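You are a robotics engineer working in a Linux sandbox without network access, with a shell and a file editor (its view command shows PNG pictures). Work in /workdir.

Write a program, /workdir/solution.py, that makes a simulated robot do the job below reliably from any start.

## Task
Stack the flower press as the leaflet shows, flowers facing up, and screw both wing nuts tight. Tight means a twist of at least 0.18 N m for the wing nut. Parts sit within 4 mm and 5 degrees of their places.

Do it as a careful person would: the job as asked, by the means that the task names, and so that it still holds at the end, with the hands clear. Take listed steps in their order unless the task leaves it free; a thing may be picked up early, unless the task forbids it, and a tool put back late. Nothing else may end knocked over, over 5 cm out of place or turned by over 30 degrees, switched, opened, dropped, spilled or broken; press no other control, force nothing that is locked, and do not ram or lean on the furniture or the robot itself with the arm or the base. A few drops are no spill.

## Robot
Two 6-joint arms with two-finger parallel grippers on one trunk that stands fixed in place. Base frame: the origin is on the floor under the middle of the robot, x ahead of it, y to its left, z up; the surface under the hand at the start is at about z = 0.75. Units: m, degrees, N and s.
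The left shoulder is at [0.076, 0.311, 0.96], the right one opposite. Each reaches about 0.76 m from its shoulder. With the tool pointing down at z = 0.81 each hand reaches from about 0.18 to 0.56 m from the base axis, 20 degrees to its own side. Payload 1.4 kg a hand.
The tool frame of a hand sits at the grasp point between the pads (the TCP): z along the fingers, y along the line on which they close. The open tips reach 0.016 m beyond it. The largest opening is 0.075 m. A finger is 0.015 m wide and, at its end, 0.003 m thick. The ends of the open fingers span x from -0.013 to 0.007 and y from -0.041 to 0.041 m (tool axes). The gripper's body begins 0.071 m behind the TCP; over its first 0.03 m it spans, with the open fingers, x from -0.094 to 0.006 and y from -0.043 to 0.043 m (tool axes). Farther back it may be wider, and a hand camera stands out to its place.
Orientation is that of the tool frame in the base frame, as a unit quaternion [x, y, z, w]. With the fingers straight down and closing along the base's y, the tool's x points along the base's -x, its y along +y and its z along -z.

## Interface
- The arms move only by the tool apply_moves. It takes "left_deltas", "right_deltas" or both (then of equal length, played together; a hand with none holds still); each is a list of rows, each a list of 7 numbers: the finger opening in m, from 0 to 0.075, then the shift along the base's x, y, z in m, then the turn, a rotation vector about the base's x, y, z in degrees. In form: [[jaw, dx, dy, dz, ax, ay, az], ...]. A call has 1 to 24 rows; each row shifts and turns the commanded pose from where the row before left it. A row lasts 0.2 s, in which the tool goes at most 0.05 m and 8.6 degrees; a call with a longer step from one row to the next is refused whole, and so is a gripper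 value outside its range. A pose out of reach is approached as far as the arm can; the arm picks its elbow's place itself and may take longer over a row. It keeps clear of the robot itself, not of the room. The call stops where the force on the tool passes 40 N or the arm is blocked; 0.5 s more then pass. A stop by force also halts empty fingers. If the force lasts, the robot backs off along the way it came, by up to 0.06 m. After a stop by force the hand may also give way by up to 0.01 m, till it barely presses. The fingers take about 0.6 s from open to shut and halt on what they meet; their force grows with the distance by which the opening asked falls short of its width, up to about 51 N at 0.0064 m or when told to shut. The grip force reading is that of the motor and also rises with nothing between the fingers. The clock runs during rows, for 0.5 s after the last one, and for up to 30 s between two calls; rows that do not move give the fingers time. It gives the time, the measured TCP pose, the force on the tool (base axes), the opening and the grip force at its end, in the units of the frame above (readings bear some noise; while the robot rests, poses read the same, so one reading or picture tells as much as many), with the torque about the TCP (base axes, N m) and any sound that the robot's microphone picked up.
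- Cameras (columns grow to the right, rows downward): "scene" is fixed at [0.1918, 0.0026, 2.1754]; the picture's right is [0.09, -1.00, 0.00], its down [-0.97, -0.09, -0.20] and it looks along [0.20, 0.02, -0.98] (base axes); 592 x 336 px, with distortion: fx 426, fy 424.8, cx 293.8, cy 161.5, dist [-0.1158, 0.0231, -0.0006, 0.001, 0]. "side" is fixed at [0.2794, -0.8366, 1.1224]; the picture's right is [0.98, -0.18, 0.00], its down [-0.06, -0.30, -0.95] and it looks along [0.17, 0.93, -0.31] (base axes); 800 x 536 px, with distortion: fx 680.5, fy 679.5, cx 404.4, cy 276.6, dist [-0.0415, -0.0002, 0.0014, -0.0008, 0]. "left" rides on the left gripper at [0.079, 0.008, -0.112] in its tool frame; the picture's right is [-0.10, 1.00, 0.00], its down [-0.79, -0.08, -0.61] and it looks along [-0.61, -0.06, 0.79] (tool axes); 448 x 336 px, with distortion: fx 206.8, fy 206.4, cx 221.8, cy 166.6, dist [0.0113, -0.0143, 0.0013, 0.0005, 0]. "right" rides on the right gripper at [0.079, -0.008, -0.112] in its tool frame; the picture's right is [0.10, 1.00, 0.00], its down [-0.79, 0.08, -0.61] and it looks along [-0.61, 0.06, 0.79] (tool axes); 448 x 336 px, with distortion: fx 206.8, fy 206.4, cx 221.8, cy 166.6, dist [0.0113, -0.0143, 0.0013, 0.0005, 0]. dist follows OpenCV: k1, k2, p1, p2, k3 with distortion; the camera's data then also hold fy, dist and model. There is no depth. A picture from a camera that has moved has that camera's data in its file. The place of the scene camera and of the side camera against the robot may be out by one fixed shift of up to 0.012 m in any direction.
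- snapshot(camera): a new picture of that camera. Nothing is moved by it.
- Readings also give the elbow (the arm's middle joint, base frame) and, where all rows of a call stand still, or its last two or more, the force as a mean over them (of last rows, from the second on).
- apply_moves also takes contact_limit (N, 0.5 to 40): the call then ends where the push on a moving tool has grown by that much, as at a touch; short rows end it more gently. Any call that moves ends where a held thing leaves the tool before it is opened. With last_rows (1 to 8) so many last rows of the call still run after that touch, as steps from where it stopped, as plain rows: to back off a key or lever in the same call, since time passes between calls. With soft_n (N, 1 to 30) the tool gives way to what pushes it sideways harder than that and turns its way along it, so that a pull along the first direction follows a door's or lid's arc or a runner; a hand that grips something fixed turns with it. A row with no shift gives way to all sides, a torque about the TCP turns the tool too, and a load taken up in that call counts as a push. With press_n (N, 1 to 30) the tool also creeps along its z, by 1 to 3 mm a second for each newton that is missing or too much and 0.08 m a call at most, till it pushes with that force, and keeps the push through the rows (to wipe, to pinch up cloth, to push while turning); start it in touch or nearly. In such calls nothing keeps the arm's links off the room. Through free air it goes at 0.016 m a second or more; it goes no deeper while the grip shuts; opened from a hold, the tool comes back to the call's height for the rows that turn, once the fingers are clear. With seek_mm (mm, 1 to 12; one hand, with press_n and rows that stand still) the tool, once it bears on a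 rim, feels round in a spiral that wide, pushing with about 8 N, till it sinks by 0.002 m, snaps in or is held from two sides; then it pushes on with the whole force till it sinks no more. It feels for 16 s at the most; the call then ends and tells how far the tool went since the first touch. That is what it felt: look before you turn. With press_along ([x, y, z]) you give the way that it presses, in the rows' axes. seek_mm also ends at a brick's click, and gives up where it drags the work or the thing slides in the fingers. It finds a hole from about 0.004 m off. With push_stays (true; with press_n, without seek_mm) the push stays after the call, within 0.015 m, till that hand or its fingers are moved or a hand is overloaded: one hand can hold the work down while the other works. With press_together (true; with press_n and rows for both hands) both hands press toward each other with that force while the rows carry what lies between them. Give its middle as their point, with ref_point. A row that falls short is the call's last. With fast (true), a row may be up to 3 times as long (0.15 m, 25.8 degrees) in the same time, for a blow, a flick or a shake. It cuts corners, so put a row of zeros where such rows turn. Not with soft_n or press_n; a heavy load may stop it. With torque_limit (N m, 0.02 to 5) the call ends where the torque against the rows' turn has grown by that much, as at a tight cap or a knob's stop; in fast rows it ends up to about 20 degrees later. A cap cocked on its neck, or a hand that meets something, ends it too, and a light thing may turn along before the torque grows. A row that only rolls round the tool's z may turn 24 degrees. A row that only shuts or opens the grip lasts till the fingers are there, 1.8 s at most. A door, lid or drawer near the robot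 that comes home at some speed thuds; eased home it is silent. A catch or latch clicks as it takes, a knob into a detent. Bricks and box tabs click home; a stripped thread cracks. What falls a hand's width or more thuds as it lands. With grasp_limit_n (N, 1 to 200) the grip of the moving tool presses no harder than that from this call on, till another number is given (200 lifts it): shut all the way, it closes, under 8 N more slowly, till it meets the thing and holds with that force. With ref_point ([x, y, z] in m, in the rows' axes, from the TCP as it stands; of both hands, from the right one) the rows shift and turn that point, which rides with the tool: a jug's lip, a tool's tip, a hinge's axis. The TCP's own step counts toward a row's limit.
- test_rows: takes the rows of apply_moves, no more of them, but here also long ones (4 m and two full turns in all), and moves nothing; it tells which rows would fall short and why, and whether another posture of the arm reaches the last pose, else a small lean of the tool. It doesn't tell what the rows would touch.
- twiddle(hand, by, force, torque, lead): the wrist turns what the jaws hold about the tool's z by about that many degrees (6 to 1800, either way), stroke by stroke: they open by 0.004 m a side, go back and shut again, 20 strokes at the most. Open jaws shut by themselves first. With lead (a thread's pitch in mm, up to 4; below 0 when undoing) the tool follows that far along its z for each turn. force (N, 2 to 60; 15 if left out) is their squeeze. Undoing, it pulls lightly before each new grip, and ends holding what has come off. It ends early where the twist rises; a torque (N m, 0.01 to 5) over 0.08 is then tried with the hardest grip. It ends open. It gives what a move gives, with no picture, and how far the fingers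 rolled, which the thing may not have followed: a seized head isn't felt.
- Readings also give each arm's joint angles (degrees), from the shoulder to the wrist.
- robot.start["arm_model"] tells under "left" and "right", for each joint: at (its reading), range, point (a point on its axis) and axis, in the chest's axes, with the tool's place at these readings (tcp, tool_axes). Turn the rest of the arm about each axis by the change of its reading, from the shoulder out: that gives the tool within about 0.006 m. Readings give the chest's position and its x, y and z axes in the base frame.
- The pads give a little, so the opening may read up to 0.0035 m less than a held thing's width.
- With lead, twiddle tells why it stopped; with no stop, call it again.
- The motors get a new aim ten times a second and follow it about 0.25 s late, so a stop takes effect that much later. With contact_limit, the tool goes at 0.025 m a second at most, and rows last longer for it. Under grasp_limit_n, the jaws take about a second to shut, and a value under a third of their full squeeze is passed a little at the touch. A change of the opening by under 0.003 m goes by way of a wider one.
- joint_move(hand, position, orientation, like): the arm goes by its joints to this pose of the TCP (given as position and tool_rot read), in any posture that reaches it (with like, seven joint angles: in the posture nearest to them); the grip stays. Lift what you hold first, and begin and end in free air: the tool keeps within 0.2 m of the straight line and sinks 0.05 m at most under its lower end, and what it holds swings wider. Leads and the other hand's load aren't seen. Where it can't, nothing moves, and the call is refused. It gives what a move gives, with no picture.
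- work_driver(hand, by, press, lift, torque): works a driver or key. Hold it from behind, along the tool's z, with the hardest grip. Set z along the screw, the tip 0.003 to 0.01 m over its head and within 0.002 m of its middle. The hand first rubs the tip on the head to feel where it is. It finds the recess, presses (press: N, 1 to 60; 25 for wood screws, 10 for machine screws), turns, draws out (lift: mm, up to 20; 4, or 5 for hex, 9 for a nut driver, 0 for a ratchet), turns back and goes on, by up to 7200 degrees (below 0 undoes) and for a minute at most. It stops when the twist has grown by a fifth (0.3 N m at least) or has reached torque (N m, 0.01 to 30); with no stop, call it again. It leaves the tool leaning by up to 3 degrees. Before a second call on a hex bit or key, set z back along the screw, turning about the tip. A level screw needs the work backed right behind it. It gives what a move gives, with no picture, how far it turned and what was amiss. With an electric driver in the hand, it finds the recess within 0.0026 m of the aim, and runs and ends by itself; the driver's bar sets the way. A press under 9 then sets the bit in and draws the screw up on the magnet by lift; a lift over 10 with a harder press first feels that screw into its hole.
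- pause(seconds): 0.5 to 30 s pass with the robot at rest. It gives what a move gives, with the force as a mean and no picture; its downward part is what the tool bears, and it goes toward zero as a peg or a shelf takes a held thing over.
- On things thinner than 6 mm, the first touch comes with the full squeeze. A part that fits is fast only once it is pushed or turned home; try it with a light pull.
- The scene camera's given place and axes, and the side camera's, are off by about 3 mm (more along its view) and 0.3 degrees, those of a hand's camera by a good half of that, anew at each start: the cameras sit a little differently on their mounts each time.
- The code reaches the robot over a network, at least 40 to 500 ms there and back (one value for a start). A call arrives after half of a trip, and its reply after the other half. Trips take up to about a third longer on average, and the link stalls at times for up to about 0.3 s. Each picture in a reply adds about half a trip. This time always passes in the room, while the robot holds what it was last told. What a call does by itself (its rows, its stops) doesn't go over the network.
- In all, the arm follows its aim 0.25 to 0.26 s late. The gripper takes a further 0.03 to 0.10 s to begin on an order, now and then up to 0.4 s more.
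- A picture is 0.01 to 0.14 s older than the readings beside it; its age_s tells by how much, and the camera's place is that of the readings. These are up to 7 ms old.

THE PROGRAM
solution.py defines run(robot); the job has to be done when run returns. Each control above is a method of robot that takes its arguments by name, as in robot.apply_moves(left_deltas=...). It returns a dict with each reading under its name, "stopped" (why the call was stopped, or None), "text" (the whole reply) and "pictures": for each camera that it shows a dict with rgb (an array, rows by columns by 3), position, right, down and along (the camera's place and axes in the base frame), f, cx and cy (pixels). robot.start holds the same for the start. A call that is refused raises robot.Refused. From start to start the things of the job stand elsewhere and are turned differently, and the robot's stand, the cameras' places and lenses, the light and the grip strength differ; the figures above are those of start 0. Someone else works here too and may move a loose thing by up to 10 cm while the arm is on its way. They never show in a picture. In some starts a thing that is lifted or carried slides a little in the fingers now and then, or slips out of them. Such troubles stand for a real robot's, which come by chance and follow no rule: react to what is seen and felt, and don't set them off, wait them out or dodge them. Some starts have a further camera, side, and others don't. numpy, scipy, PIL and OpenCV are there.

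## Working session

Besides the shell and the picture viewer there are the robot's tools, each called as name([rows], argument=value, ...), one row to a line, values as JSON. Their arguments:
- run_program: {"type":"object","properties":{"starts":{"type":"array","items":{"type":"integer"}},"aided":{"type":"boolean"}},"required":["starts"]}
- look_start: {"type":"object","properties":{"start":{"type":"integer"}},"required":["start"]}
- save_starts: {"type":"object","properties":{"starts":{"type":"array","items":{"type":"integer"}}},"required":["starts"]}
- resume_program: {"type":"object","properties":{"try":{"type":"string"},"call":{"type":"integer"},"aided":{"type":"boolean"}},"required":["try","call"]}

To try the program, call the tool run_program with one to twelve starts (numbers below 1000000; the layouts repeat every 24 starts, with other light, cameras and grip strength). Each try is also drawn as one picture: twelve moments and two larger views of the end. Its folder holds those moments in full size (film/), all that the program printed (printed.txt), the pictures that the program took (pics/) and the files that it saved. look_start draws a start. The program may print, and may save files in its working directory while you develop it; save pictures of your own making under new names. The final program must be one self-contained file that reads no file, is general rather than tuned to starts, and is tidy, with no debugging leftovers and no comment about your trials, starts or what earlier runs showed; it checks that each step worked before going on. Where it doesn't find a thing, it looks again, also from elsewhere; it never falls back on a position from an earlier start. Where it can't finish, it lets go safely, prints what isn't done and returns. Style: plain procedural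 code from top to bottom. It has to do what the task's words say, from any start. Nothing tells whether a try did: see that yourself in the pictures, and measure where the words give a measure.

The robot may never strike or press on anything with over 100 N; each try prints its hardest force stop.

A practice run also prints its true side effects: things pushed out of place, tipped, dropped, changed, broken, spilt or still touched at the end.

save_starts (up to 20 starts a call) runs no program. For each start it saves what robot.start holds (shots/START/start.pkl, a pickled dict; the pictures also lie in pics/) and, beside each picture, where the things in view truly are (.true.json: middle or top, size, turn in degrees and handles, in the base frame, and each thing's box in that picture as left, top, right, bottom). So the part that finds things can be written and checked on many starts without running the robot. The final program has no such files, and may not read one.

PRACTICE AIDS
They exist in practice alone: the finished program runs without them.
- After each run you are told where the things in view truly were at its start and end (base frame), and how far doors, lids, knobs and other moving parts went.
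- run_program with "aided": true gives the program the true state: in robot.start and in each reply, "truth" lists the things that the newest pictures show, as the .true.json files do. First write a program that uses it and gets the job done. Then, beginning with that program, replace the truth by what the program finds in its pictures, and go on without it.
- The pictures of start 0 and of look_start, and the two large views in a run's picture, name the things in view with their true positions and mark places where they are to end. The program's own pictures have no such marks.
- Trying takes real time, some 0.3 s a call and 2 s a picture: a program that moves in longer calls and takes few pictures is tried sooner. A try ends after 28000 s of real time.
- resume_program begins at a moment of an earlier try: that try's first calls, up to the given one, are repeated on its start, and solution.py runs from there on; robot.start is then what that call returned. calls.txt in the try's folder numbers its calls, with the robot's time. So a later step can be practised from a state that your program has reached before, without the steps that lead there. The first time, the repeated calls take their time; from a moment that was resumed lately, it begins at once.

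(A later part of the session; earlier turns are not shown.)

```bash
cd /workdir && wc -l src/*.py && cat src/10_core.py
```

```text
   383 src/10_core.py
   323 src/20_vision.py
    84 src/25_table.py
   109 src/27_small.py
   105 src/30_calib.py
   265 src/40_handle.py
   115 src/45_arrange.py
   184 src/50_stack.py
   218 src/60_fasten.py
   178 src/65_screw.py
    84 src/80_run.py
    39 src/95_dev.py
  2087 total
"""Stack the flower press, put on the washers and tighten the wing nuts.

Lengths are in metres and angles in degrees, unless a name says otherwise. A pose is a
4 x 4 matrix. The pose of a part is that of the middle of its top face, x along its length.
"""
import itertools

import cv2
import numpy as np
from scipy import ndimage
from scipy.spatial.transform import Rotation

SIDE = {'left': 1, 'right': -1}
PARTNER = {'left': 'right', 'right': 'left'}
TABLE = 0.75
REST_PLATE, REST_TOP, BASE_TOP = TABLE + 0.005, TABLE + 0.012, TABLE + 0.015
BOLT_X = 0.085
BOLT_HEIGHT = 0.040
THREAD_PITCH = 0.001
TIGHT, HOLD_DOWN = 0.48, 27
GRIP_X = -0.078
HOLE_RADIUS = 0.004
RINGS = {'washer': (0.01, 0.0033, 0.002), 'nut': (0.007, 0.003, 0.008)}
WING = [(0.0055, -0.003), (0.0045, 0.001), (0.013, 0.009), (0.0165, 0.004)]
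WIDTHS = {'plate': (0.05, 0.061), 'bolt': (0.0015, 0.009), 'washer': (0.015, 0.022), 'nut': (0.009, 0.016)}
BLOTTERS = ('pink', 'yellow', 'blue')
LEAFLET_ORDER = ('spacer', 'pink', 'spacer', 'yellow', 'spacer', 'blue', 'spacer', 'board')
SIZE = {'base': (0.22, 0.08, 0.015), 'board': (0.22, 0.058, 0.012), 'spacer': (0.2, 0.056, 0.003),
        **{colour: (0.2, 0.056, 0.002) for colour in BLOTTERS}}

UPPER_ARM, FOREARM, ELBOW_STRAIGHT = 0.264, 0.25224, np.radians(13.76)
WRIST_TO_TCP = np.array([0.044, 0.0, 0.1663])
JOINT_RANGE = np.radians([[-140, -84, 27, -84, -84, -114], [140, 114, 170, 84, 84, 114]])
JOINT_STIFFNESS = np.array([80, 80, 80, 10, 10, 10])
OPEN, TIP = 0.075, 0.016
# Centre and radius of balls round the hand's camera, the gripper's body and the wrist.
HAND_BALLS = np.array([(0.079, 0, -0.112, 0.025), (-0.085, 0.04, -0.085, 0.02), (-0.085, -0.04, -0.085, 0.02),
                       (0, 0.04, -0.085, 0.02), (0, -0.04, -0.085, 0.02), (-0.044, 0, -0.24, 0.08)])
FINGER_BALLS = np.array([(x, y * side, z, 0.006) for side in (1, -1)
                         for x, y, z in ((0, 0.02, 0.012), (-0.02, 0.022, -0.008), (-0.04, 0.022, -0.028))])
# Azimuth toward the arm's own side, radius and pitch of the views that cover the table.
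SWEEP = ((-42, 0.42, 0), (-30, 0.64, 25), (-5, 0.4, 0), (0, 0.63, 25), (-50, 0.27, -10), (30, 0.45, 0))

state = {}


class Trouble(Exception):
    """A step did not work out."""


# ---------------------------------------------------------------- geometry

def shift(x=0.0, y=0.0, z=0.0):
    pose = np.eye(4)
    pose[:3, 3] = x, y, z
    return pose


def spin(axis, radians):
    pose = np.eye(4)
    i, j = (axis + 1) % 3, (axis + 2) % 3
    pose[i, i] = pose[j, j] = np.cos(radians)
    pose[j, i] = np.sin(radians)
    pose[i, j] = -pose[j, i]
    return pose


def turn(degrees):
    return spin(2, np.radians(degrees))


def twist(motion):
    """The pose for a shift and a rotation vector in radians."""
    pose = shift(*motion[:3])
    pose[:3, :3] = Rotation.from_rotvec(motion[3:]).as_matrix()
    return pose


def untwist(pose):
    return np.r_[pose[:3, 3], Rotation.from_matrix(pose[:3, :3]).as_rotvec()]


def adjoint(pose):
    rotation = pose[:3, :3]
    return np.block([[rotation, np.cross(pose[:3, 3], rotation, axisb=0, axisc=0)], [np.zeros((3, 3)), rotation]])


def spread(mm, degrees):
    """Standard deviations for a twist."""
    return np.r_[np.ones(3) * mm / 1000, np.radians(np.ones(3) * degrees)]


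def inverse(pose):
    return np.linalg.inv(pose)


def apply(pose, points):
    return np.asarray(points) @ pose[:3, :3].T + pose[:3, 3]


def wrap(degrees, period=360):
    return (degrees + period / 2) % period - period / 2


def yaw_of(pose):
    return np.degrees(np.arctan2(-pose[0, 1], pose[1, 1]))


def level(pose, z):
    return shift(*pose[:2, 3], z) @ turn(yaw_of(pose))


def distance(a, b):
    """The horizontal distance between two poses."""
    return np.linalg.norm(a[:2, 3] - b[:2, 3])


def hang(heading, pitch=0.0, roll=0.0):
    """The tool pointing down, its camera behind; pitch leans the fingers ahead, roll to the left."""
    return turn(heading) @ spin(0, np.radians(roll)) @ spin(1, np.radians(180 - pitch))


def corners(part, margin=0.0):
    length, width, thickness = SIZE[part['kind']]
    x, y = length / 2 + margin, width / 2 + margin
    top = [(x, y), (-x, y), (-x, -y), (x, -y)]
    return apply(part['at'], [(*point, z) for z in (0, -thickness) for point in top])


def depth_inside(part, points):
    """How far points lie inside the footprint of a part; below 0 outside."""
    local = apply(inverse(level(part['at'], 0)), points)[..., :2]
    beyond = np.abs(local) - np.array(SIZE[part['kind']][:2]) / 2
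    return -np.linalg.norm(np.maximum(beyond, 0), axis=-1) - np.minimum(beyond.max(-1), 0)


def face_points(part, fraction=(1.0, 1.0), count=(21, 7)):
    x, y = (np.linspace(-0.5, 0.5, n) * f * s for n, f, s in zip(count, fraction, SIZE[part['kind']]))
    return apply(part['at'], [(i, j, 0) for i in x for j in y])


# ---------------------------------------------------------------- the arms' kinematics

def shoulder(hand):
    return np.array([0.06, 0.3 * SIDE[hand], 0.96])


def forward(hand, joints):
    azimuth, lift, elbow, wrist, sway, roll = joints
    return (shift(*shoulder(hand)) @ spin(2, azimuth) @ shift(x=0.02) @ spin(1, lift) @ shift(z=UPPER_ARM)
            @ spin(1, elbow - ELBOW_STRAIGHT) @ shift(z=FOREARM) @ spin(1, wrist + ELBOW_STRAIGHT)
            @ shift(z=0.074) @ spin(0, -sway) @ spin(2, -roll) @ shift(*WRIST_TO_TCP))


def backward(hand, pose):
    """Joint angles in radians for a pose, or an array of poses; out of reach the elbow comes out straight."""
    x, y, z = np.moveaxis(pose[..., :3, 3] - pose[..., :3, :3] @ WRIST_TO_TCP - shoulder(hand), -1, 0)
    azimuth = np.arctan2(y, x)
    cos, sin = np.cos(azimuth)[..., None], np.sin(azimuth)[..., None]
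    ahead, left = cos * pose[..., 0, :] + sin * pose[..., 1, :], cos * pose[..., 1, :] - sin * pose[..., 0, :]
    slope = np.arctan2(ahead[..., 2], pose[..., 2, 2]) % (2 * np.pi)
    out, up = np.hypot(x, y) - 0.02 - 0.074 * np.sin(slope), z - 0.074 * np.cos(slope)
    bend = np.arccos(np.clip((out ** 2 + up ** 2 - UPPER_ARM ** 2 - FOREARM ** 2) / (2 * UPPER_ARM * FOREARM), -1, 1))
    lift = np.arctan2(out, up) - np.arctan2(FOREARM * np.sin(bend), UPPER_ARM + FOREARM * np.cos(bend))
    elbow = bend + ELBOW_STRAIGHT
    return np.stack([azimuth, lift, elbow, slope - lift - elbow, np.arcsin(left[..., 2]),
                     -np.arctan2(left[..., 0], left[..., 1])], -1)


# An arm's errors: joint offsets, sag of four joints, a shift of the tool, a twist of the camera
# on its mount, and the pixels by which bright faces bloom in its pictures.
ERROR_SPREAD = np.r_[np.radians([1.5, 1.5, 2, 4, 3, 3, 1, 1, 1, 1]), [0.005] * 3, spread(2.5, 0.25), 0.4]
MIDDLE_JOINTS = np.radians([0, 10, 100, 70, 0, 0])


def joint_errors(joints, errors):
    lift, elbow, wrist, sway, roll = joints[1:]
    hand_lever = np.sin(lift + elbow + wrist)
    fore_lever = np.sin(lift + elbow - ELBOW_STRAIGHT) - 1 + 0.4 * hand_lever
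    levers = [np.sin(lift) + 0.6 * fore_lever, fore_lever, hand_lever, np.sin(sway)]
    return errors[:6] + np.r_[0, errors[6:10] * levers, 0]


def arm_shift(hand, errors):
    bent = MIDDLE_JOINTS + joint_errors(MIDDLE_JOINTS, errors)
    return shift(*(forward(hand, MIDDLE_JOINTS) - forward(hand, bent))[:3, 3] + errors[10:13])


def true_pose(hand, reading, errors=None):
    errors = state['errors'][hand] if errors is None else errors
    joints = backward(hand, reading)
    bent = forward(hand, joints + joint_errors(joints, errors))
    return arm_shift(hand, errors) @ bent @ inverse(forward(hand, joints)) @ reading


def joints_for(hand, pose):
    """What the joints read when the tool truly is at this pose."""
    errors = state['errors'][hand]
    joints = backward(hand, inverse(state['shift'][hand]) @ pose)
    return joints - joint_errors(joints - joint_errors(joints, errors), errors)


def wall_gap(poses):
    return state['wall'] - (poses[..., 1, :3] @ HAND_BALLS[:, :3].T + HAND_BALLS[:, 3]).max(-1) - poses[..., 1, 3]


def ease(hand, poses):
    """By how many degrees the joints stay inside their working range; below 0 a pose is out of reach."""
    joints = np.degrees(backward(hand, inverse(state['shift'][hand]) @ poses))
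    margin = np.minimum(joints - [-100, -50, 34, -80, -78, -110], [100, 110, 160, 80, 78, 110] - joints).min(-1)
    return np.minimum(margin, 1000 * wall_gap(poses))


def azimuth_of(hand, pose):
    x, y = pose[:2, 3] - shoulder(hand)[:2]
    return np.degrees(np.arctan2(y, x))


def radius_of(hand, pose):
    return np.linalg.norm(pose[:2, 3] - shoulder(hand)[:2])


# ---------------------------------------------------------------- moving

def reading_of(hand):
    pose = shift(*state['reply'][hand + '_position'])
    pose[:3, :3] = Rotation.from_quat(state['reply'][hand + '_tool_rot']).as_matrix()
    return pose


def tool_at(hand):
    return true_pose(hand, reading_of(hand))


def aim_of(hand):
    return true_pose(hand, state['command'][hand])


def width_of(hand):
    return state['reply'][hand + '_width']


def follow(hand, poses, **options):
    """Play true tool poses, one a row. Returns why the robot stopped early, or None."""
    commands = [state['command'][hand]] + [forward(hand, np.clip(joints_for(hand, pose), *JOINT_RANGE)) for pose in poses]
    rows = []
    for old, new in zip(commands, commands[1:]):
        step = np.r_[new[:3, 3] - old[:3, 3], np.degrees(untwist(new @ inverse(old))[3:])]
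        count = int(max(np.linalg.norm(step[:3]) / 0.048, np.linalg.norm(step[3:]) / 8.4)) + 1
        rows += [[state['jaw'][hand], *(step / count).tolist()]] * count
    state['command'][hand] = commands[-1]
    for first in range(0, len(rows), 24):
        state['reply'] = state['robot'].apply_moves(**{hand + '_deltas': rows[first:first + 24]}, **options)
        if state['reply']['stopped']:
            state['command'][hand] = reading_of(hand)
            break
    return state['reply']['stopped']


def to_polar(hand, pose):
    centre = apply(pose, -WRIST_TO_TCP) - shoulder(hand)
    azimuth, heading = np.degrees(np.arctan2(centre[1], centre[0])), yaw_of(pose)
    local = turn(-heading) @ pose
    pitch, roll = np.arctan2(local[0, 2], -local[0, 0]), np.arcsin(local[2, 1])
    return np.array([azimuth, np.hypot(*centre[:2]), pose[2, 3], wrap(heading - azimuth), *np.degrees([pitch, roll])])


def from_polar(hand, polar):
    azimuth, radius, z, heading, pitch, roll = polar
    pose = hang(azimuth + heading, pitch, roll)
    pose[:3, 3] = shoulder(hand) + turn(azimuth)[:3, 0] * radius + pose[:3, :3] @ WRIST_TO_TCP
    pose[2, 3] = z
    return pose


def eased(count):
    t = np.arange(1, count + 1) / count
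    return t ** 3 * (10 - 15 * t + 6 * t * t)


def path(hand, start, goal, speed=0.2, least=3):
    """A smooth way that swings the wrist round the shoulder, so that it stays in reach."""
    a, b = to_polar(hand, start), to_polar(hand, goal)
    swing = np.linalg.norm((b - a)[3:] + [b[0] - a[0], 0, 0])
    seconds = max(np.linalg.norm((goal - start)[:3, 3]) / speed, swing / (200 * speed)) * 1.9
    return [from_polar(hand, a + (b - a) * t) for t in eased(max(least, int(np.ceil(seconds / 0.2))))]


def move(hand, *goals, speed=0.2, jaw=None, settle=0):
    if jaw is not None:
        state['jaw'][hand] = jaw
    poses = [aim_of(hand)]
    for goal in goals:
        poses += path(hand, poses[-1], goal, speed)
    stopped = follow(hand, poses[1:] + poses[-1:] * settle)
    if stopped:
        raise Trouble(f'the {hand} arm was stopped: {stopped}')


def within_reach(hand, pose, margin=0):
    """The pose, drawn in toward the shoulder as far as the elbow needs."""
    polar = to_polar(hand, pose)
    while polar[1] > 0.25 and np.degrees(joints_for(hand, from_polar(hand, polar))[2]) < 30 + margin:
        polar[1] -= 0.002
    return from_polar(hand, polar)


def raised(hand, pose, by):
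    return within_reach(hand, shift(z=by) @ pose)


def resume_command(hand):
    """In free air: if the robot has cut rows short and so lost step with the command, give it that pose outright."""
    command = state['command'][hand]
    astray = untwist(inverse(shift(*command[:3, 3])) @ reading_of(hand) @ inverse(command) @ shift(*command[:3, 3]))
    if np.any(np.abs(astray) > spread([10, 10, 18], 4)):
        state['reply'] = state['robot'].joint_move(
            hand=hand, position=command[:3, 3].tolist(), orientation=Rotation.from_matrix(command[:3, :3]).as_quat().tolist(),
            like=state['reply'][hand + '_joint angles'])
        if state['reply']['stopped']:
            state['command'][hand] = reading_of(hand)


def travel(hand, goal, height=0.86, speed=0.2, jaw=None, settle=2):
    """Go up, across and down."""
    stops = [raised(hand, pose, height - pose[2, 3]) for pose in (aim_of(hand), goal) if pose[2, 3] < height - 0.005]
    move(hand, *stops, goal, speed=speed, jaw=jaw, settle=settle)
    resume_command(hand)


def nudge(pose, goal, actual, gain=1.0):
    """Correct a pose by the way from actual to goal."""
    moved = twist(np.r_[0, 0, 0, gain * untwist(goal @ inverse(actual))[3:]]) @ pose
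    moved[:3, 3] = pose[:3, 3] + gain * (goal - actual)[:3, 3]
    return moved


def steer(hand, goal, speed=0.1, gain=1.0):
    """Move the command by the way that the tool still has to go."""
    move(hand, nudge(aim_of(hand), goal, tool_at(hand), gain), speed=speed, settle=1)


def trim(hand, goal, tolerance=0.0015):
    """Work off what the soft joints leave of a move, unless the tool has come to bear on something."""
    for _ in range(4):
        error = untwist(inverse(goal) @ tool_at(hand))
        there = np.linalg.norm(error[:3]) < tolerance and np.linalg.norm(error[3:]) < np.radians(0.8)
        if there or (tool_at(hand) - aim_of(hand))[2, 3] > 0.013:
            break
        steer(hand, goal, gain=0.8)


def bearing_down(hand, pose, force):
    """The aim at which the soft joints press the fingertips straight down, while the tool is held at a pose."""
    joints = joints_for(hand, pose)
    heights = [apply(forward(hand, joints + step), (0, 0, TIP))[2] for step in np.eye(7, 6) * 1e-5]
    levers = (np.array(heights[:6]) - heights[6]) / 1e-5
    return true_pose(hand, forward(hand, joints - force * levers / JOINT_STIFFNESS))


def set_jaw(hand, opening, **options):
    state['jaw'][hand] = opening
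    follow(hand, [aim_of(hand)], **options)
    return width_of(hand)


def park(hand):
    """Swing an arm out of the scene camera's view, keeping off the wall."""
    poses = [from_polar(hand, (azimuth * SIDE[hand], 0.24, 0.99, -20 * SIDE[hand], 0, 0)) for azimuth in (50, 40, 30, 20)]
    goal = next((pose for pose in poses if wall_gap(pose) > 0.015), poses[-1])
    if np.linalg.norm((goal - aim_of(hand))[:3, 3]) > 0.03:
        travel(hand, goal, settle=1)


def begin(robot):
    state.update(robot=robot, reply=robot.start, scene_twist=np.zeros(6), wall=0.5, stack=[], held=None,
                 loose={'washer': [], 'nut': []}, nuts={}, retry=0, excess={hand: 0.0 for hand in SIDE},
                 errors={hand: np.zeros(len(ERROR_SPREAD)) for hand in SIDE},
                 shift={hand: np.eye(4) for hand in SIDE}, jaw={hand: OPEN for hand in SIDE})
    state['command'] = {hand: reading_of(hand) for hand in SIDE}
    state['mount'] = {hand: inverse(reading_of(hand)) @ given_pose(robot.start['pictures'][hand]) for hand in SIDE}
```

```bash
cd /workdir && cat src/20_vision.py
```

```text
# ---------------------------------------------------------------- pictures

def given_pose(picture):
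    pose = shift(*picture['position'])
    pose[:3, :3] = Rotation.from_matrix(np.array([picture[axis] for axis in ('right', 'down', 'along')]).T).as_matrix()
    return pose


def camera_on(hand, tool, errors=None):
    errors = state['errors'][hand] if errors is None else errors
    return tool @ state['mount'][hand] @ twist(errors[13:19])


def project(view, points):
    local = apply(inverse(view['at']), points)
    depth = np.maximum(local[..., 2], 1e-3)
    x, y = local[..., 0] / depth, local[..., 1] / depth
    lens = view['lens']
    k1, k2, p1, p2, k3 = lens.get('dist', np.zeros(5))
    r2 = np.minimum(x * x + y * y, 2.5)
    radial = 1 + r2 * (k1 + r2 * (k2 + r2 * k3))
    u = x * radial + 2 * p1 * x * y + p2 * (r2 + 2 * x * x)
    v = y * radial + 2 * p2 * x * y + p1 * (r2 + 2 * y * y)
    return np.stack([lens['f'] * u + lens['cx'], lens.get('fy', lens['f']) * v + lens['cy']], -1)


def sample(image, pixels, border=cv2.BORDER_REPLICATE):
    grid = np.clip(pixels, -999, 9999).astype(np.float32).reshape(len(pixels), -1, 2)
    return cv2.remap(image, grid, None, cv2.INTER_LINEAR, borderMode=border).reshape(pixels.shape[:-1] + image.shape[2:])


def seen(view, pixels):
    return sample(view['clear'], pixels, cv2.BORDER_CONSTANT) > 0.99


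def without(view, *bodies, margin=3):
    """The view, less what these convex bodies (arrays of points) hide."""
    hidden = np.zeros(view['clear'].shape, np.uint8)
    for points in bodies:
        depth = apply(inverse(view['at']), points)[:, 2] - 0.01
        front, behind = np.flatnonzero(depth > 0), np.flatnonzero(depth <= 0)
        if not len(front):
            continue
        cuts = [(points[i] * depth[j] - points[j] * depth[i]) / (depth[j] - depth[i]) for i in front for j in behind]
        pixels = project(view, np.array([*points[front], *cuts]))
        hull = cv2.convexHull(pixels.round().astype(np.int32))
        cv2.fillPoly(hidden, [hull], 1)
        cv2.polylines(hidden, [hull], True, 1, max(1, 2 * margin - 1))
    return {**view, 'clear': view['clear'] * (1 - hidden)}


def gripper_bodies(opening):
    """The fingers and the gripper's body, as points in the tool frame."""
    finger = [(0.004, 0, 0.016), (-0.006, 0, 0.016), (0.004, 0.003, 0.016), (0.004, 0.014, -0.03),
              (0.004, 0.026, -0.064), (0.004, 0, -0.064), (-0.04, 0.003, -0.028), (-0.088, 0.008, -0.06)]
    body = [(x, y, z) for x in (0.004, -0.094) for y in (-0.045, 0.045) for z in (-0.064, -0.13)]
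    return [np.array(body)] + [(np.array(finger) + [0, opening / 2, 0]) * [1, side, 1] for side in (1, -1)]


def arm_bodies(hand):
    """The links of an arm, as points in the base frame."""
    tool = tool_at(hand)
    centre = apply(tool, -WRIST_TO_TCP)
    joints = [shoulder(hand), state['reply'][hand + '_elbow'], centre - 0.074 * tool[:3, 2], centre - [0, 0, 0.11]]
    ball = np.array(list(itertools.product((-0.04, 0.04), repeat=3)))
    links = [np.r_[ball + a, ball + b] for a, b in zip(joints, joints[1:])]
    return links + [apply(tool, body) for body in (*gripper_bodies(OPEN), ball / 2 + state['mount'][hand][:3, 3])]


def take_view(camera):
    picture = state['robot'].snapshot(camera=camera)['pictures'][camera]
    image = picture['rgb'].astype(np.float32)
    clear = np.zeros(image.shape[:2], np.float32)
    clear[2:-2, 2:-2] = 1
    view = {'camera': camera, 'image': image, 'clear': clear, 'bloom': 0.0,
            'lens': {key: picture[key] for key in ('f', 'fy', 'cx', 'cy', 'dist') if key in picture}}
    if camera not in SIDE:
        view.update(given=given_pose(picture), at=given_pose(picture) @ twist(state['scene_twist']))
        return without(view, *arm_bodies('left'), *arm_bodies('right'), margin=1)
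    reading = given_pose(picture) @ inverse(state['mount'][camera])
    tool = true_pose(camera, reading)
    view.update(reading=reading, tool=tool, at=camera_on(camera, tool), bloom=state['errors'][camera][19])
    return without(view, *(apply(tool, body) for body in gripper_bodies(width_of(camera))), margin=5)


def from_above(view, frame, size, step):
    """The picture laid on the xy plane of a frame (rows along x), and where it is valid."""
    x, y = np.meshgrid(*(np.arange(-s / 2, s / 2 + step / 2, step) for s in size), indexing='ij')
    pixels = project(view, apply(frame, np.stack([x, y, 0 * x], -1)))
    return sample(view['image'], pixels), seen(view, pixels)


# ---------------------------------------------------------------- fitting outlines

def outline(kind, step=0.005, holes=True):
    """Points round a part's top face, their outward normals, and the side (4: a hole) of each."""
    length, width, _ = SIZE[kind]
    rows = []
    for side, (nx, ny) in enumerate([(1, 0), (-1, 0), (0, 1), (0, -1)]):
        half = (width if nx else length) / 2 - 0.004
        for s in np.linspace(-half, half, int(2 * half / step * (1.5 if nx else 1)) + 1):
            rows.append((nx * length / 2 + abs(ny) * s, ny * width / 2 + abs(nx) * s, 0, nx, ny, 0, side))
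    if holes and kind != 'base':
        for x, angle in itertools.product((BOLT_X, -BOLT_X), np.arange(12) * np.pi / 6):
            nx, ny = np.cos(angle), np.sin(angle)
            rows.append((x - nx * HOLE_RADIUS, -ny * HOLE_RADIUS, 0, nx, ny, 0, 4))
    rows = np.array(rows)
    return rows[:, :3], rows[:, 3:6], rows[:, 6].astype(int)


def contrast(inside, outside, any_colour):
    """How much an edge stands out; a face counts as brighter than its visible sides and the table."""
    step = inside - outside
    brighter = step.mean(-1)
    return np.where(any_colour, np.maximum(brighter, 0.8 * np.sqrt((step ** 2).mean(-1))), brighter)


def measure_edges(view, pose, model, thickness, reach):
    """Look for each edge point up to reach pixels along its normal; a wide side face counts with both its edges.

    Gives the pixels by which the edge lies outside the model (nan where there is none), their
    derivatives by a twist of the part, and which points are in view.
    """
    local, local_normals, sides = model
    points, normals = apply(pose, local), local_normals @ pose[:3, :3].T
    pixels = project(view, points)
    moves = np.stack([project(view, points + 1e-4 * axis) - pixels for axis in pose[:3, :3].T], -1) / 1e-4
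    along = np.einsum('nij,nj->ni', moves, np.cross([0, 0, 1], local_normals))
    across = np.stack([along[:, 1], -along[:, 0]], -1) / (np.linalg.norm(along, axis=1, keepdims=True) + 1e-9)
    gradient = np.einsum('ni,nij->nj', across, moves)
    flip = np.sign((gradient * local_normals).sum(1, keepdims=True))
    across, gradient = across * flip, gradient * flip

    offsets = np.arange(-reach - 1.25, reach + 1.3, 0.5)
    image = cv2.GaussianBlur(view['image'], (0, 0), 0.5 + reach / 12)
    feet = project(view, points - thickness * pose[:3, 2])
    side_hidden = ((view['at'][:3, 3] - points) * normals).sum(1) < 0
    side_wide = (((feet - pixels) * across).sum(1) > 3.5) & (sides < 4) & (local[:, 2] == 0) & seen(view, feet)
    upper, lower = (sample(image, p[:, None] + across[:, None] * offsets[:, None]) for p in (pixels, feet))
    both = np.prod([np.maximum(contrast(p[:, :-3], p[:, 3:], True) - 3, 0) for p in (upper, lower)], axis=0) ** 0.5
    strength = contrast(upper[:, :-3], upper[:, 3:], side_hidden[:, None])
    strength = np.where(side_wide[:, None], np.maximum(strength, 0) + 0.7 * both, strength)
    middles = offsets[1:-4] + 0.75
    before, here, after = strength[:, :-2], strength[:, 1:-1], strength[:, 2:]
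    peaks = (here >= before) & (here > after) & (here > 5)
    merit = np.where(peaks, np.sqrt(np.clip(here, 0, 60)) * np.exp(-0.8 * (middles / reach) ** 2), 0)
    best = np.arange(len(local)), merit.argmax(1)
    found = middles[best[1]] + 0.25 * (before - after)[best] / np.minimum((before - 2 * here + after)[best], -1e-6)
    visible = seen(view, pixels) & seen(view, pixels + 2 * across) & seen(view, pixels - 2 * across)
    visible &= (sides < 4) | ((gradient * local_normals).sum(1) * HOLE_RADIUS > 2)
    usable = visible & (merit[best] > 0) & seen(view, pixels + across * np.clip(found, -reach, reach)[:, None])
    return np.where(usable, found - view['bloom'], np.nan), np.c_[gradient, np.cross(local, gradient)], visible


def weights_for(misses, scale):
    return np.where(np.isnan(misses), 0, 1 / (1 + (np.nan_to_num(misses) / scale) ** 2) ** 2)


def refine(view, part, freedom, reaches=(6, 4, 2.5, 2.5, 2), pivot=0.0):
    """Fit a part's pose to the edges in a view. Its 'fit' is the share of the outline that agrees.

    The freedom is that of a twist about a pivot on the part's long axis.
    """
    model = part.get('outline') or outline(part['kind'])
    prior = adjoint(shift(-pivot)).T @ np.diag(freedom ** -2.0) @ adjoint(shift(-pivot))
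    pose = part['at']
    for reach in reaches:
        misses, slopes, visible = measure_edges(view, pose, model, SIZE[part['kind']][2], reach)
        step = np.zeros(6)
        for scale in (reach, reach / 2, reach / 3):
            weighted = slopes.T * weights_for(misses - slopes @ step, scale)
            pull = prior @ untwist(inverse(part['at']) @ pose)
            step = np.linalg.solve(weighted @ slopes + prior, weighted @ np.nan_to_num(misses) - pull)
        pose = pose @ twist(step)
    agree = np.abs(np.nan_to_num(misses - slopes @ step, nan=9)) < 1
    sides = [agree[visible & (model[2] == side)] for side in range(5)]
    left = np.nan_to_num(misses - slopes @ step)
    equations = np.c_[slopes, np.ones(len(left)), left] * np.sqrt(weights_for(misses - slopes @ step, 0.7))[:, None]
    return {**part, 'at': pose, 'fit': agree.sum() / max(visible.sum(), 20), 'equations': equations,
            'sides': np.array([s.mean() if len(s) > 3 else np.nan for s in sides])}


def sound(fit, least=0.75):
    return fit['fit'] > least and not np.any(fit['sides'][:4] < 0.35)


def search(view, parts, pivot, freedom, any_colour=False):
    """The twist about a pivot that lays the outlines of the parts best on the picture."""
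    points, normals = [], []
    for part in parts:
        local, local_normals, sides = part.get('outline') or outline(part['kind'], 0.012, holes=False)
        local, local_normals = (np.r_[rows, rows[sides < 2]] for rows in (local, local_normals))
        pose = inverse(pivot) @ part['at']
        points.append(apply(pose, local))
        normals.append(local_normals @ pose[:3, :3].T)
    points, normals = np.concatenate(points), np.concatenate(normals)
    image = cv2.GaussianBlur(view['image'], (0, 0), 1.2)
    dice = np.random.default_rng(0)
    mean, deviation = np.zeros(6), np.diag(freedom)
    for gap in np.linspace(max(0.007, freedom[0]), 0.002, 12):
        tries = mean + dice.standard_normal((400, 6)) @ deviation
        turns = Rotation.from_rotvec(tries[:, 3:]).as_matrix().transpose(0, 2, 1)
        pixels = [project(view, apply(pivot, (points + side * gap * normals) @ turns + tries[:, None, :3]))
                  for side in (-1, 1)]
        inside, outside = (sample(image, p) for p in pixels)
        evidence = np.clip(contrast(inside, outside, any_colour) / 40, -0.5, 1) * (inside.max(-1) > 90)
        scores = np.where(seen(view, pixels[0]) & seen(view, pixels[1]), evidence, 0.4).sum(1)
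        elite = tries[np.argsort(((tries / freedom) ** 2).sum(1) * 0.5 - scores)[:25]]
        mean = elite.mean(0)
        deviation = np.linalg.cholesky(0.85 * np.cov(elite.T) + 0.15 * deviation.T @ deviation).T
    return pivot @ twist(mean) @ inverse(pivot)


# ---------------------------------------------------------------- the whole table

MAP_MIDDLE, MAP_SIZE, MAP_STEP = (0.54, 0.0), (0.72, 1.44), 0.002


def map_pixels(points):
    """Column and row on the map of the table."""
    return ((np.asarray(points)[..., :2] - MAP_MIDDLE + np.array(MAP_SIZE) / 2) / MAP_STEP)[..., ::-1]


def table_map(view, z):
    return from_above(view, shift(*MAP_MIDDLE, z), MAP_SIZE, MAP_STEP)


def rectangles(image, bright):
    """The likeliest places on the map for bright rectangles of the parts' sizes, best first."""
    image = cv2.GaussianBlur(image, (0, 0), 0.7)
    dx, dy = (cv2.Sobel(image, -1, axis, 1 - axis, ksize=1) for axis in (0, 1))
    tensor = np.dstack([(dx * dx).sum(2), 2 * (dx * dy).sum(2), (dy * dy).sum(2)]).reshape(-1, 3)
    solid = cv2.morphologyEx(bright.astype(np.uint8), cv2.MORPH_CLOSE, np.ones((7, 7)))
    middles = np.flatnonzero(cv2.distanceTransform(solid, cv2.DIST_L2, 3) * MAP_STEP > 0.016)[::2]
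    columns, candidates = image.shape[1], []
    for kind in ('base', 'board', 'spacer'):
        points, normals, sides = outline(kind, 0.016, holes=False)
        face = face_points({'kind': kind, 'at': np.eye(4)}, (0.9, 0.65), (5, 3))
        scores, angles = np.zeros(bright.size, np.float32), np.zeros(bright.size)
        for angle in range(0, 180, 2):
            rim, inside = ((apply(turn(angle), p)[:, :2] / MAP_STEP).round().astype(int) @ [columns, 1]
                           for p in (points, face))
            spots = middles[solid.take(middles[:, None] + inside, mode='clip').sum(1) >= len(inside) - 1]
            nx, ny, _ = apply(turn(angle), normals).T
            power = (tensor.take(spots[:, None] + rim, axis=0, mode='clip') * np.c_[nx * nx, nx * ny, ny * ny]).sum(2)
            edge = [np.sqrt(np.clip(power[:, sides == side] / 2500, 0, 1)).mean(1) for side in range(4)]
            score = 0.2 * (edge[0] + edge[1]) + 0.6 * np.sqrt(edge[2] * edge[3])
            better = score > scores[spots]
            scores[spots[better]], angles[spots[better]] = score[better], angle
        scores = scores.reshape(bright.shape)
        for row, column in np.argwhere((scores > 0.55) & (scores == cv2.dilate(scores, np.ones((7, 7))))):
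            x, y = np.array([row, column]) * MAP_STEP + MAP_MIDDLE - np.array(MAP_SIZE) / 2
            pose = shift(x, y, REST_TOP + 0.003) @ turn(angles[row * columns + column])
            candidates.append({'kind': kind, 'at': pose, 'score': scores[row, column]})
    return sorted(candidates, key=lambda candidate: -candidate['score'])


def colour_name(view, part):
    """Which blotter this is, told by its flower; 'spacer' for a plain face."""
    pixels = project(view, face_points(part, (0.72, 0.7), (48, 13)))
    colours = sample(view['image'], pixels)[seen(view, pixels)]
    if len(colours) < 300:
        return None
    paper = np.percentile(colours, 75, axis=0)
    shade = np.log((colours + 8) / (paper + 8))
    tint = shade - shade.mean(1, keepdims=True)
    petals = (np.linalg.norm(tint, axis=1) > 0.12) & (tint[:, 1] < 0.4 * np.abs(tint).max(1)) & (shade.mean(1) < -0.12)
    if petals.mean() < 0.04:
        return 'spacer'
    red, green, blue = colours[petals].mean(0)
    hue = np.degrees(np.arctan2(np.sqrt(3) * (green - blue), 2 * red - green - blue))
    return 'yellow' if hue > 16 else 'pink' if hue > -45 else 'blue'


def overlap(part, other, margin=0.0):
    return (depth_inside(other, face_points(part)) > -margin).mean()


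def light_and_dark(image, valid):
    """Masks of what is bright enough to be a part, and of what is as dark as the table."""
    light = image.max(2)
    rows, columns = (slice(*sorted(map_pixels([(0.34, -0.45), (0.68, 0.45)])[:, i].astype(int))) for i in (1, 0))
    usual = np.percentile(light[rows, columns][valid[rows, columns]], 40)
    ground = cv2.morphologyEx(cv2.blur(light, (7, 7)), cv2.MORPH_OPEN, np.ones((91, 91)))
    dark = light < 1.25 * np.clip(ground, 0.85 * usual, 1.2 * usual) + 8
    pale = cv2.morphologyEx((~dark | ~valid).astype(np.uint8), cv2.MORPH_CLOSE, np.ones((5, 5)))
    leaflet_and_walls = (cv2.morphologyEx(pale, cv2.MORPH_OPEN, np.ones((81, 81)))
                         & cv2.morphologyEx(pale & valid, cv2.MORPH_OPEN, disc(0.095))) > 0
    return ~dark & valid & ~leaflet_and_walls, dark & valid


def find_parts(view):
    """The base, the board and the plates that a view of the whole table shows."""
    image, valid = table_map(view, REST_TOP + 0.003)
    bright, dark = light_and_dark(image, valid)
    candidates = rectangles(image, bright)
    for part in candidates:
        local, normals, _ = outline(part['kind'], 0.01, holes=False)
        part['apart'] = sample(dark.astype(np.float32), map_pixels(apply(part['at'], local + 0.012 * normals))).mean()
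    found = []
    for kind, least_score, least_apart in (('base', 0.72, 0.6), ('spacer', 0.85, 0.7), ('board', 0.62, 0.2),
                                           ('spacer', 0.75, 0.55)):
        fits = []
        for part in candidates:
            if part['kind'] != kind or part['score'] < least_score or part['apart'] < least_apart:
                continue
            if any(overlap(part, other) > (0.5 if other['kind'] == 'base' else 0.75) for other in found):
                continue
            fit = refine(view, part, spread([5, 5, 0.1], [0.1, 0.1, 3]), (2, 1.5, 1.5))
            if kind == 'spacer':
                found.append(fit)
            elif kind == 'base' or colour_name(view, fit) not in BLOTTERS:
                fits.append(fit)
        if fits:
            found.append(max(fits, key=lambda fit: fit['score'] - 0.12 * np.any(fit['sides'][:2] < 0.2)))
    bare = without(view, *(corners(part) for part in found if part['kind'] == 'board'), margin=2)
    found = [{**part, 'kind': colour_name(bare, part)} if part['kind'] == 'spacer' else part for part in found]
    for part in found:
        part['covered'] = any(other['kind'] == 'board' and other is not part and overlap(other, part, 0.004) > 0
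                              for other in found if part['kind'])
    return [part for part in found if part['kind']]
```

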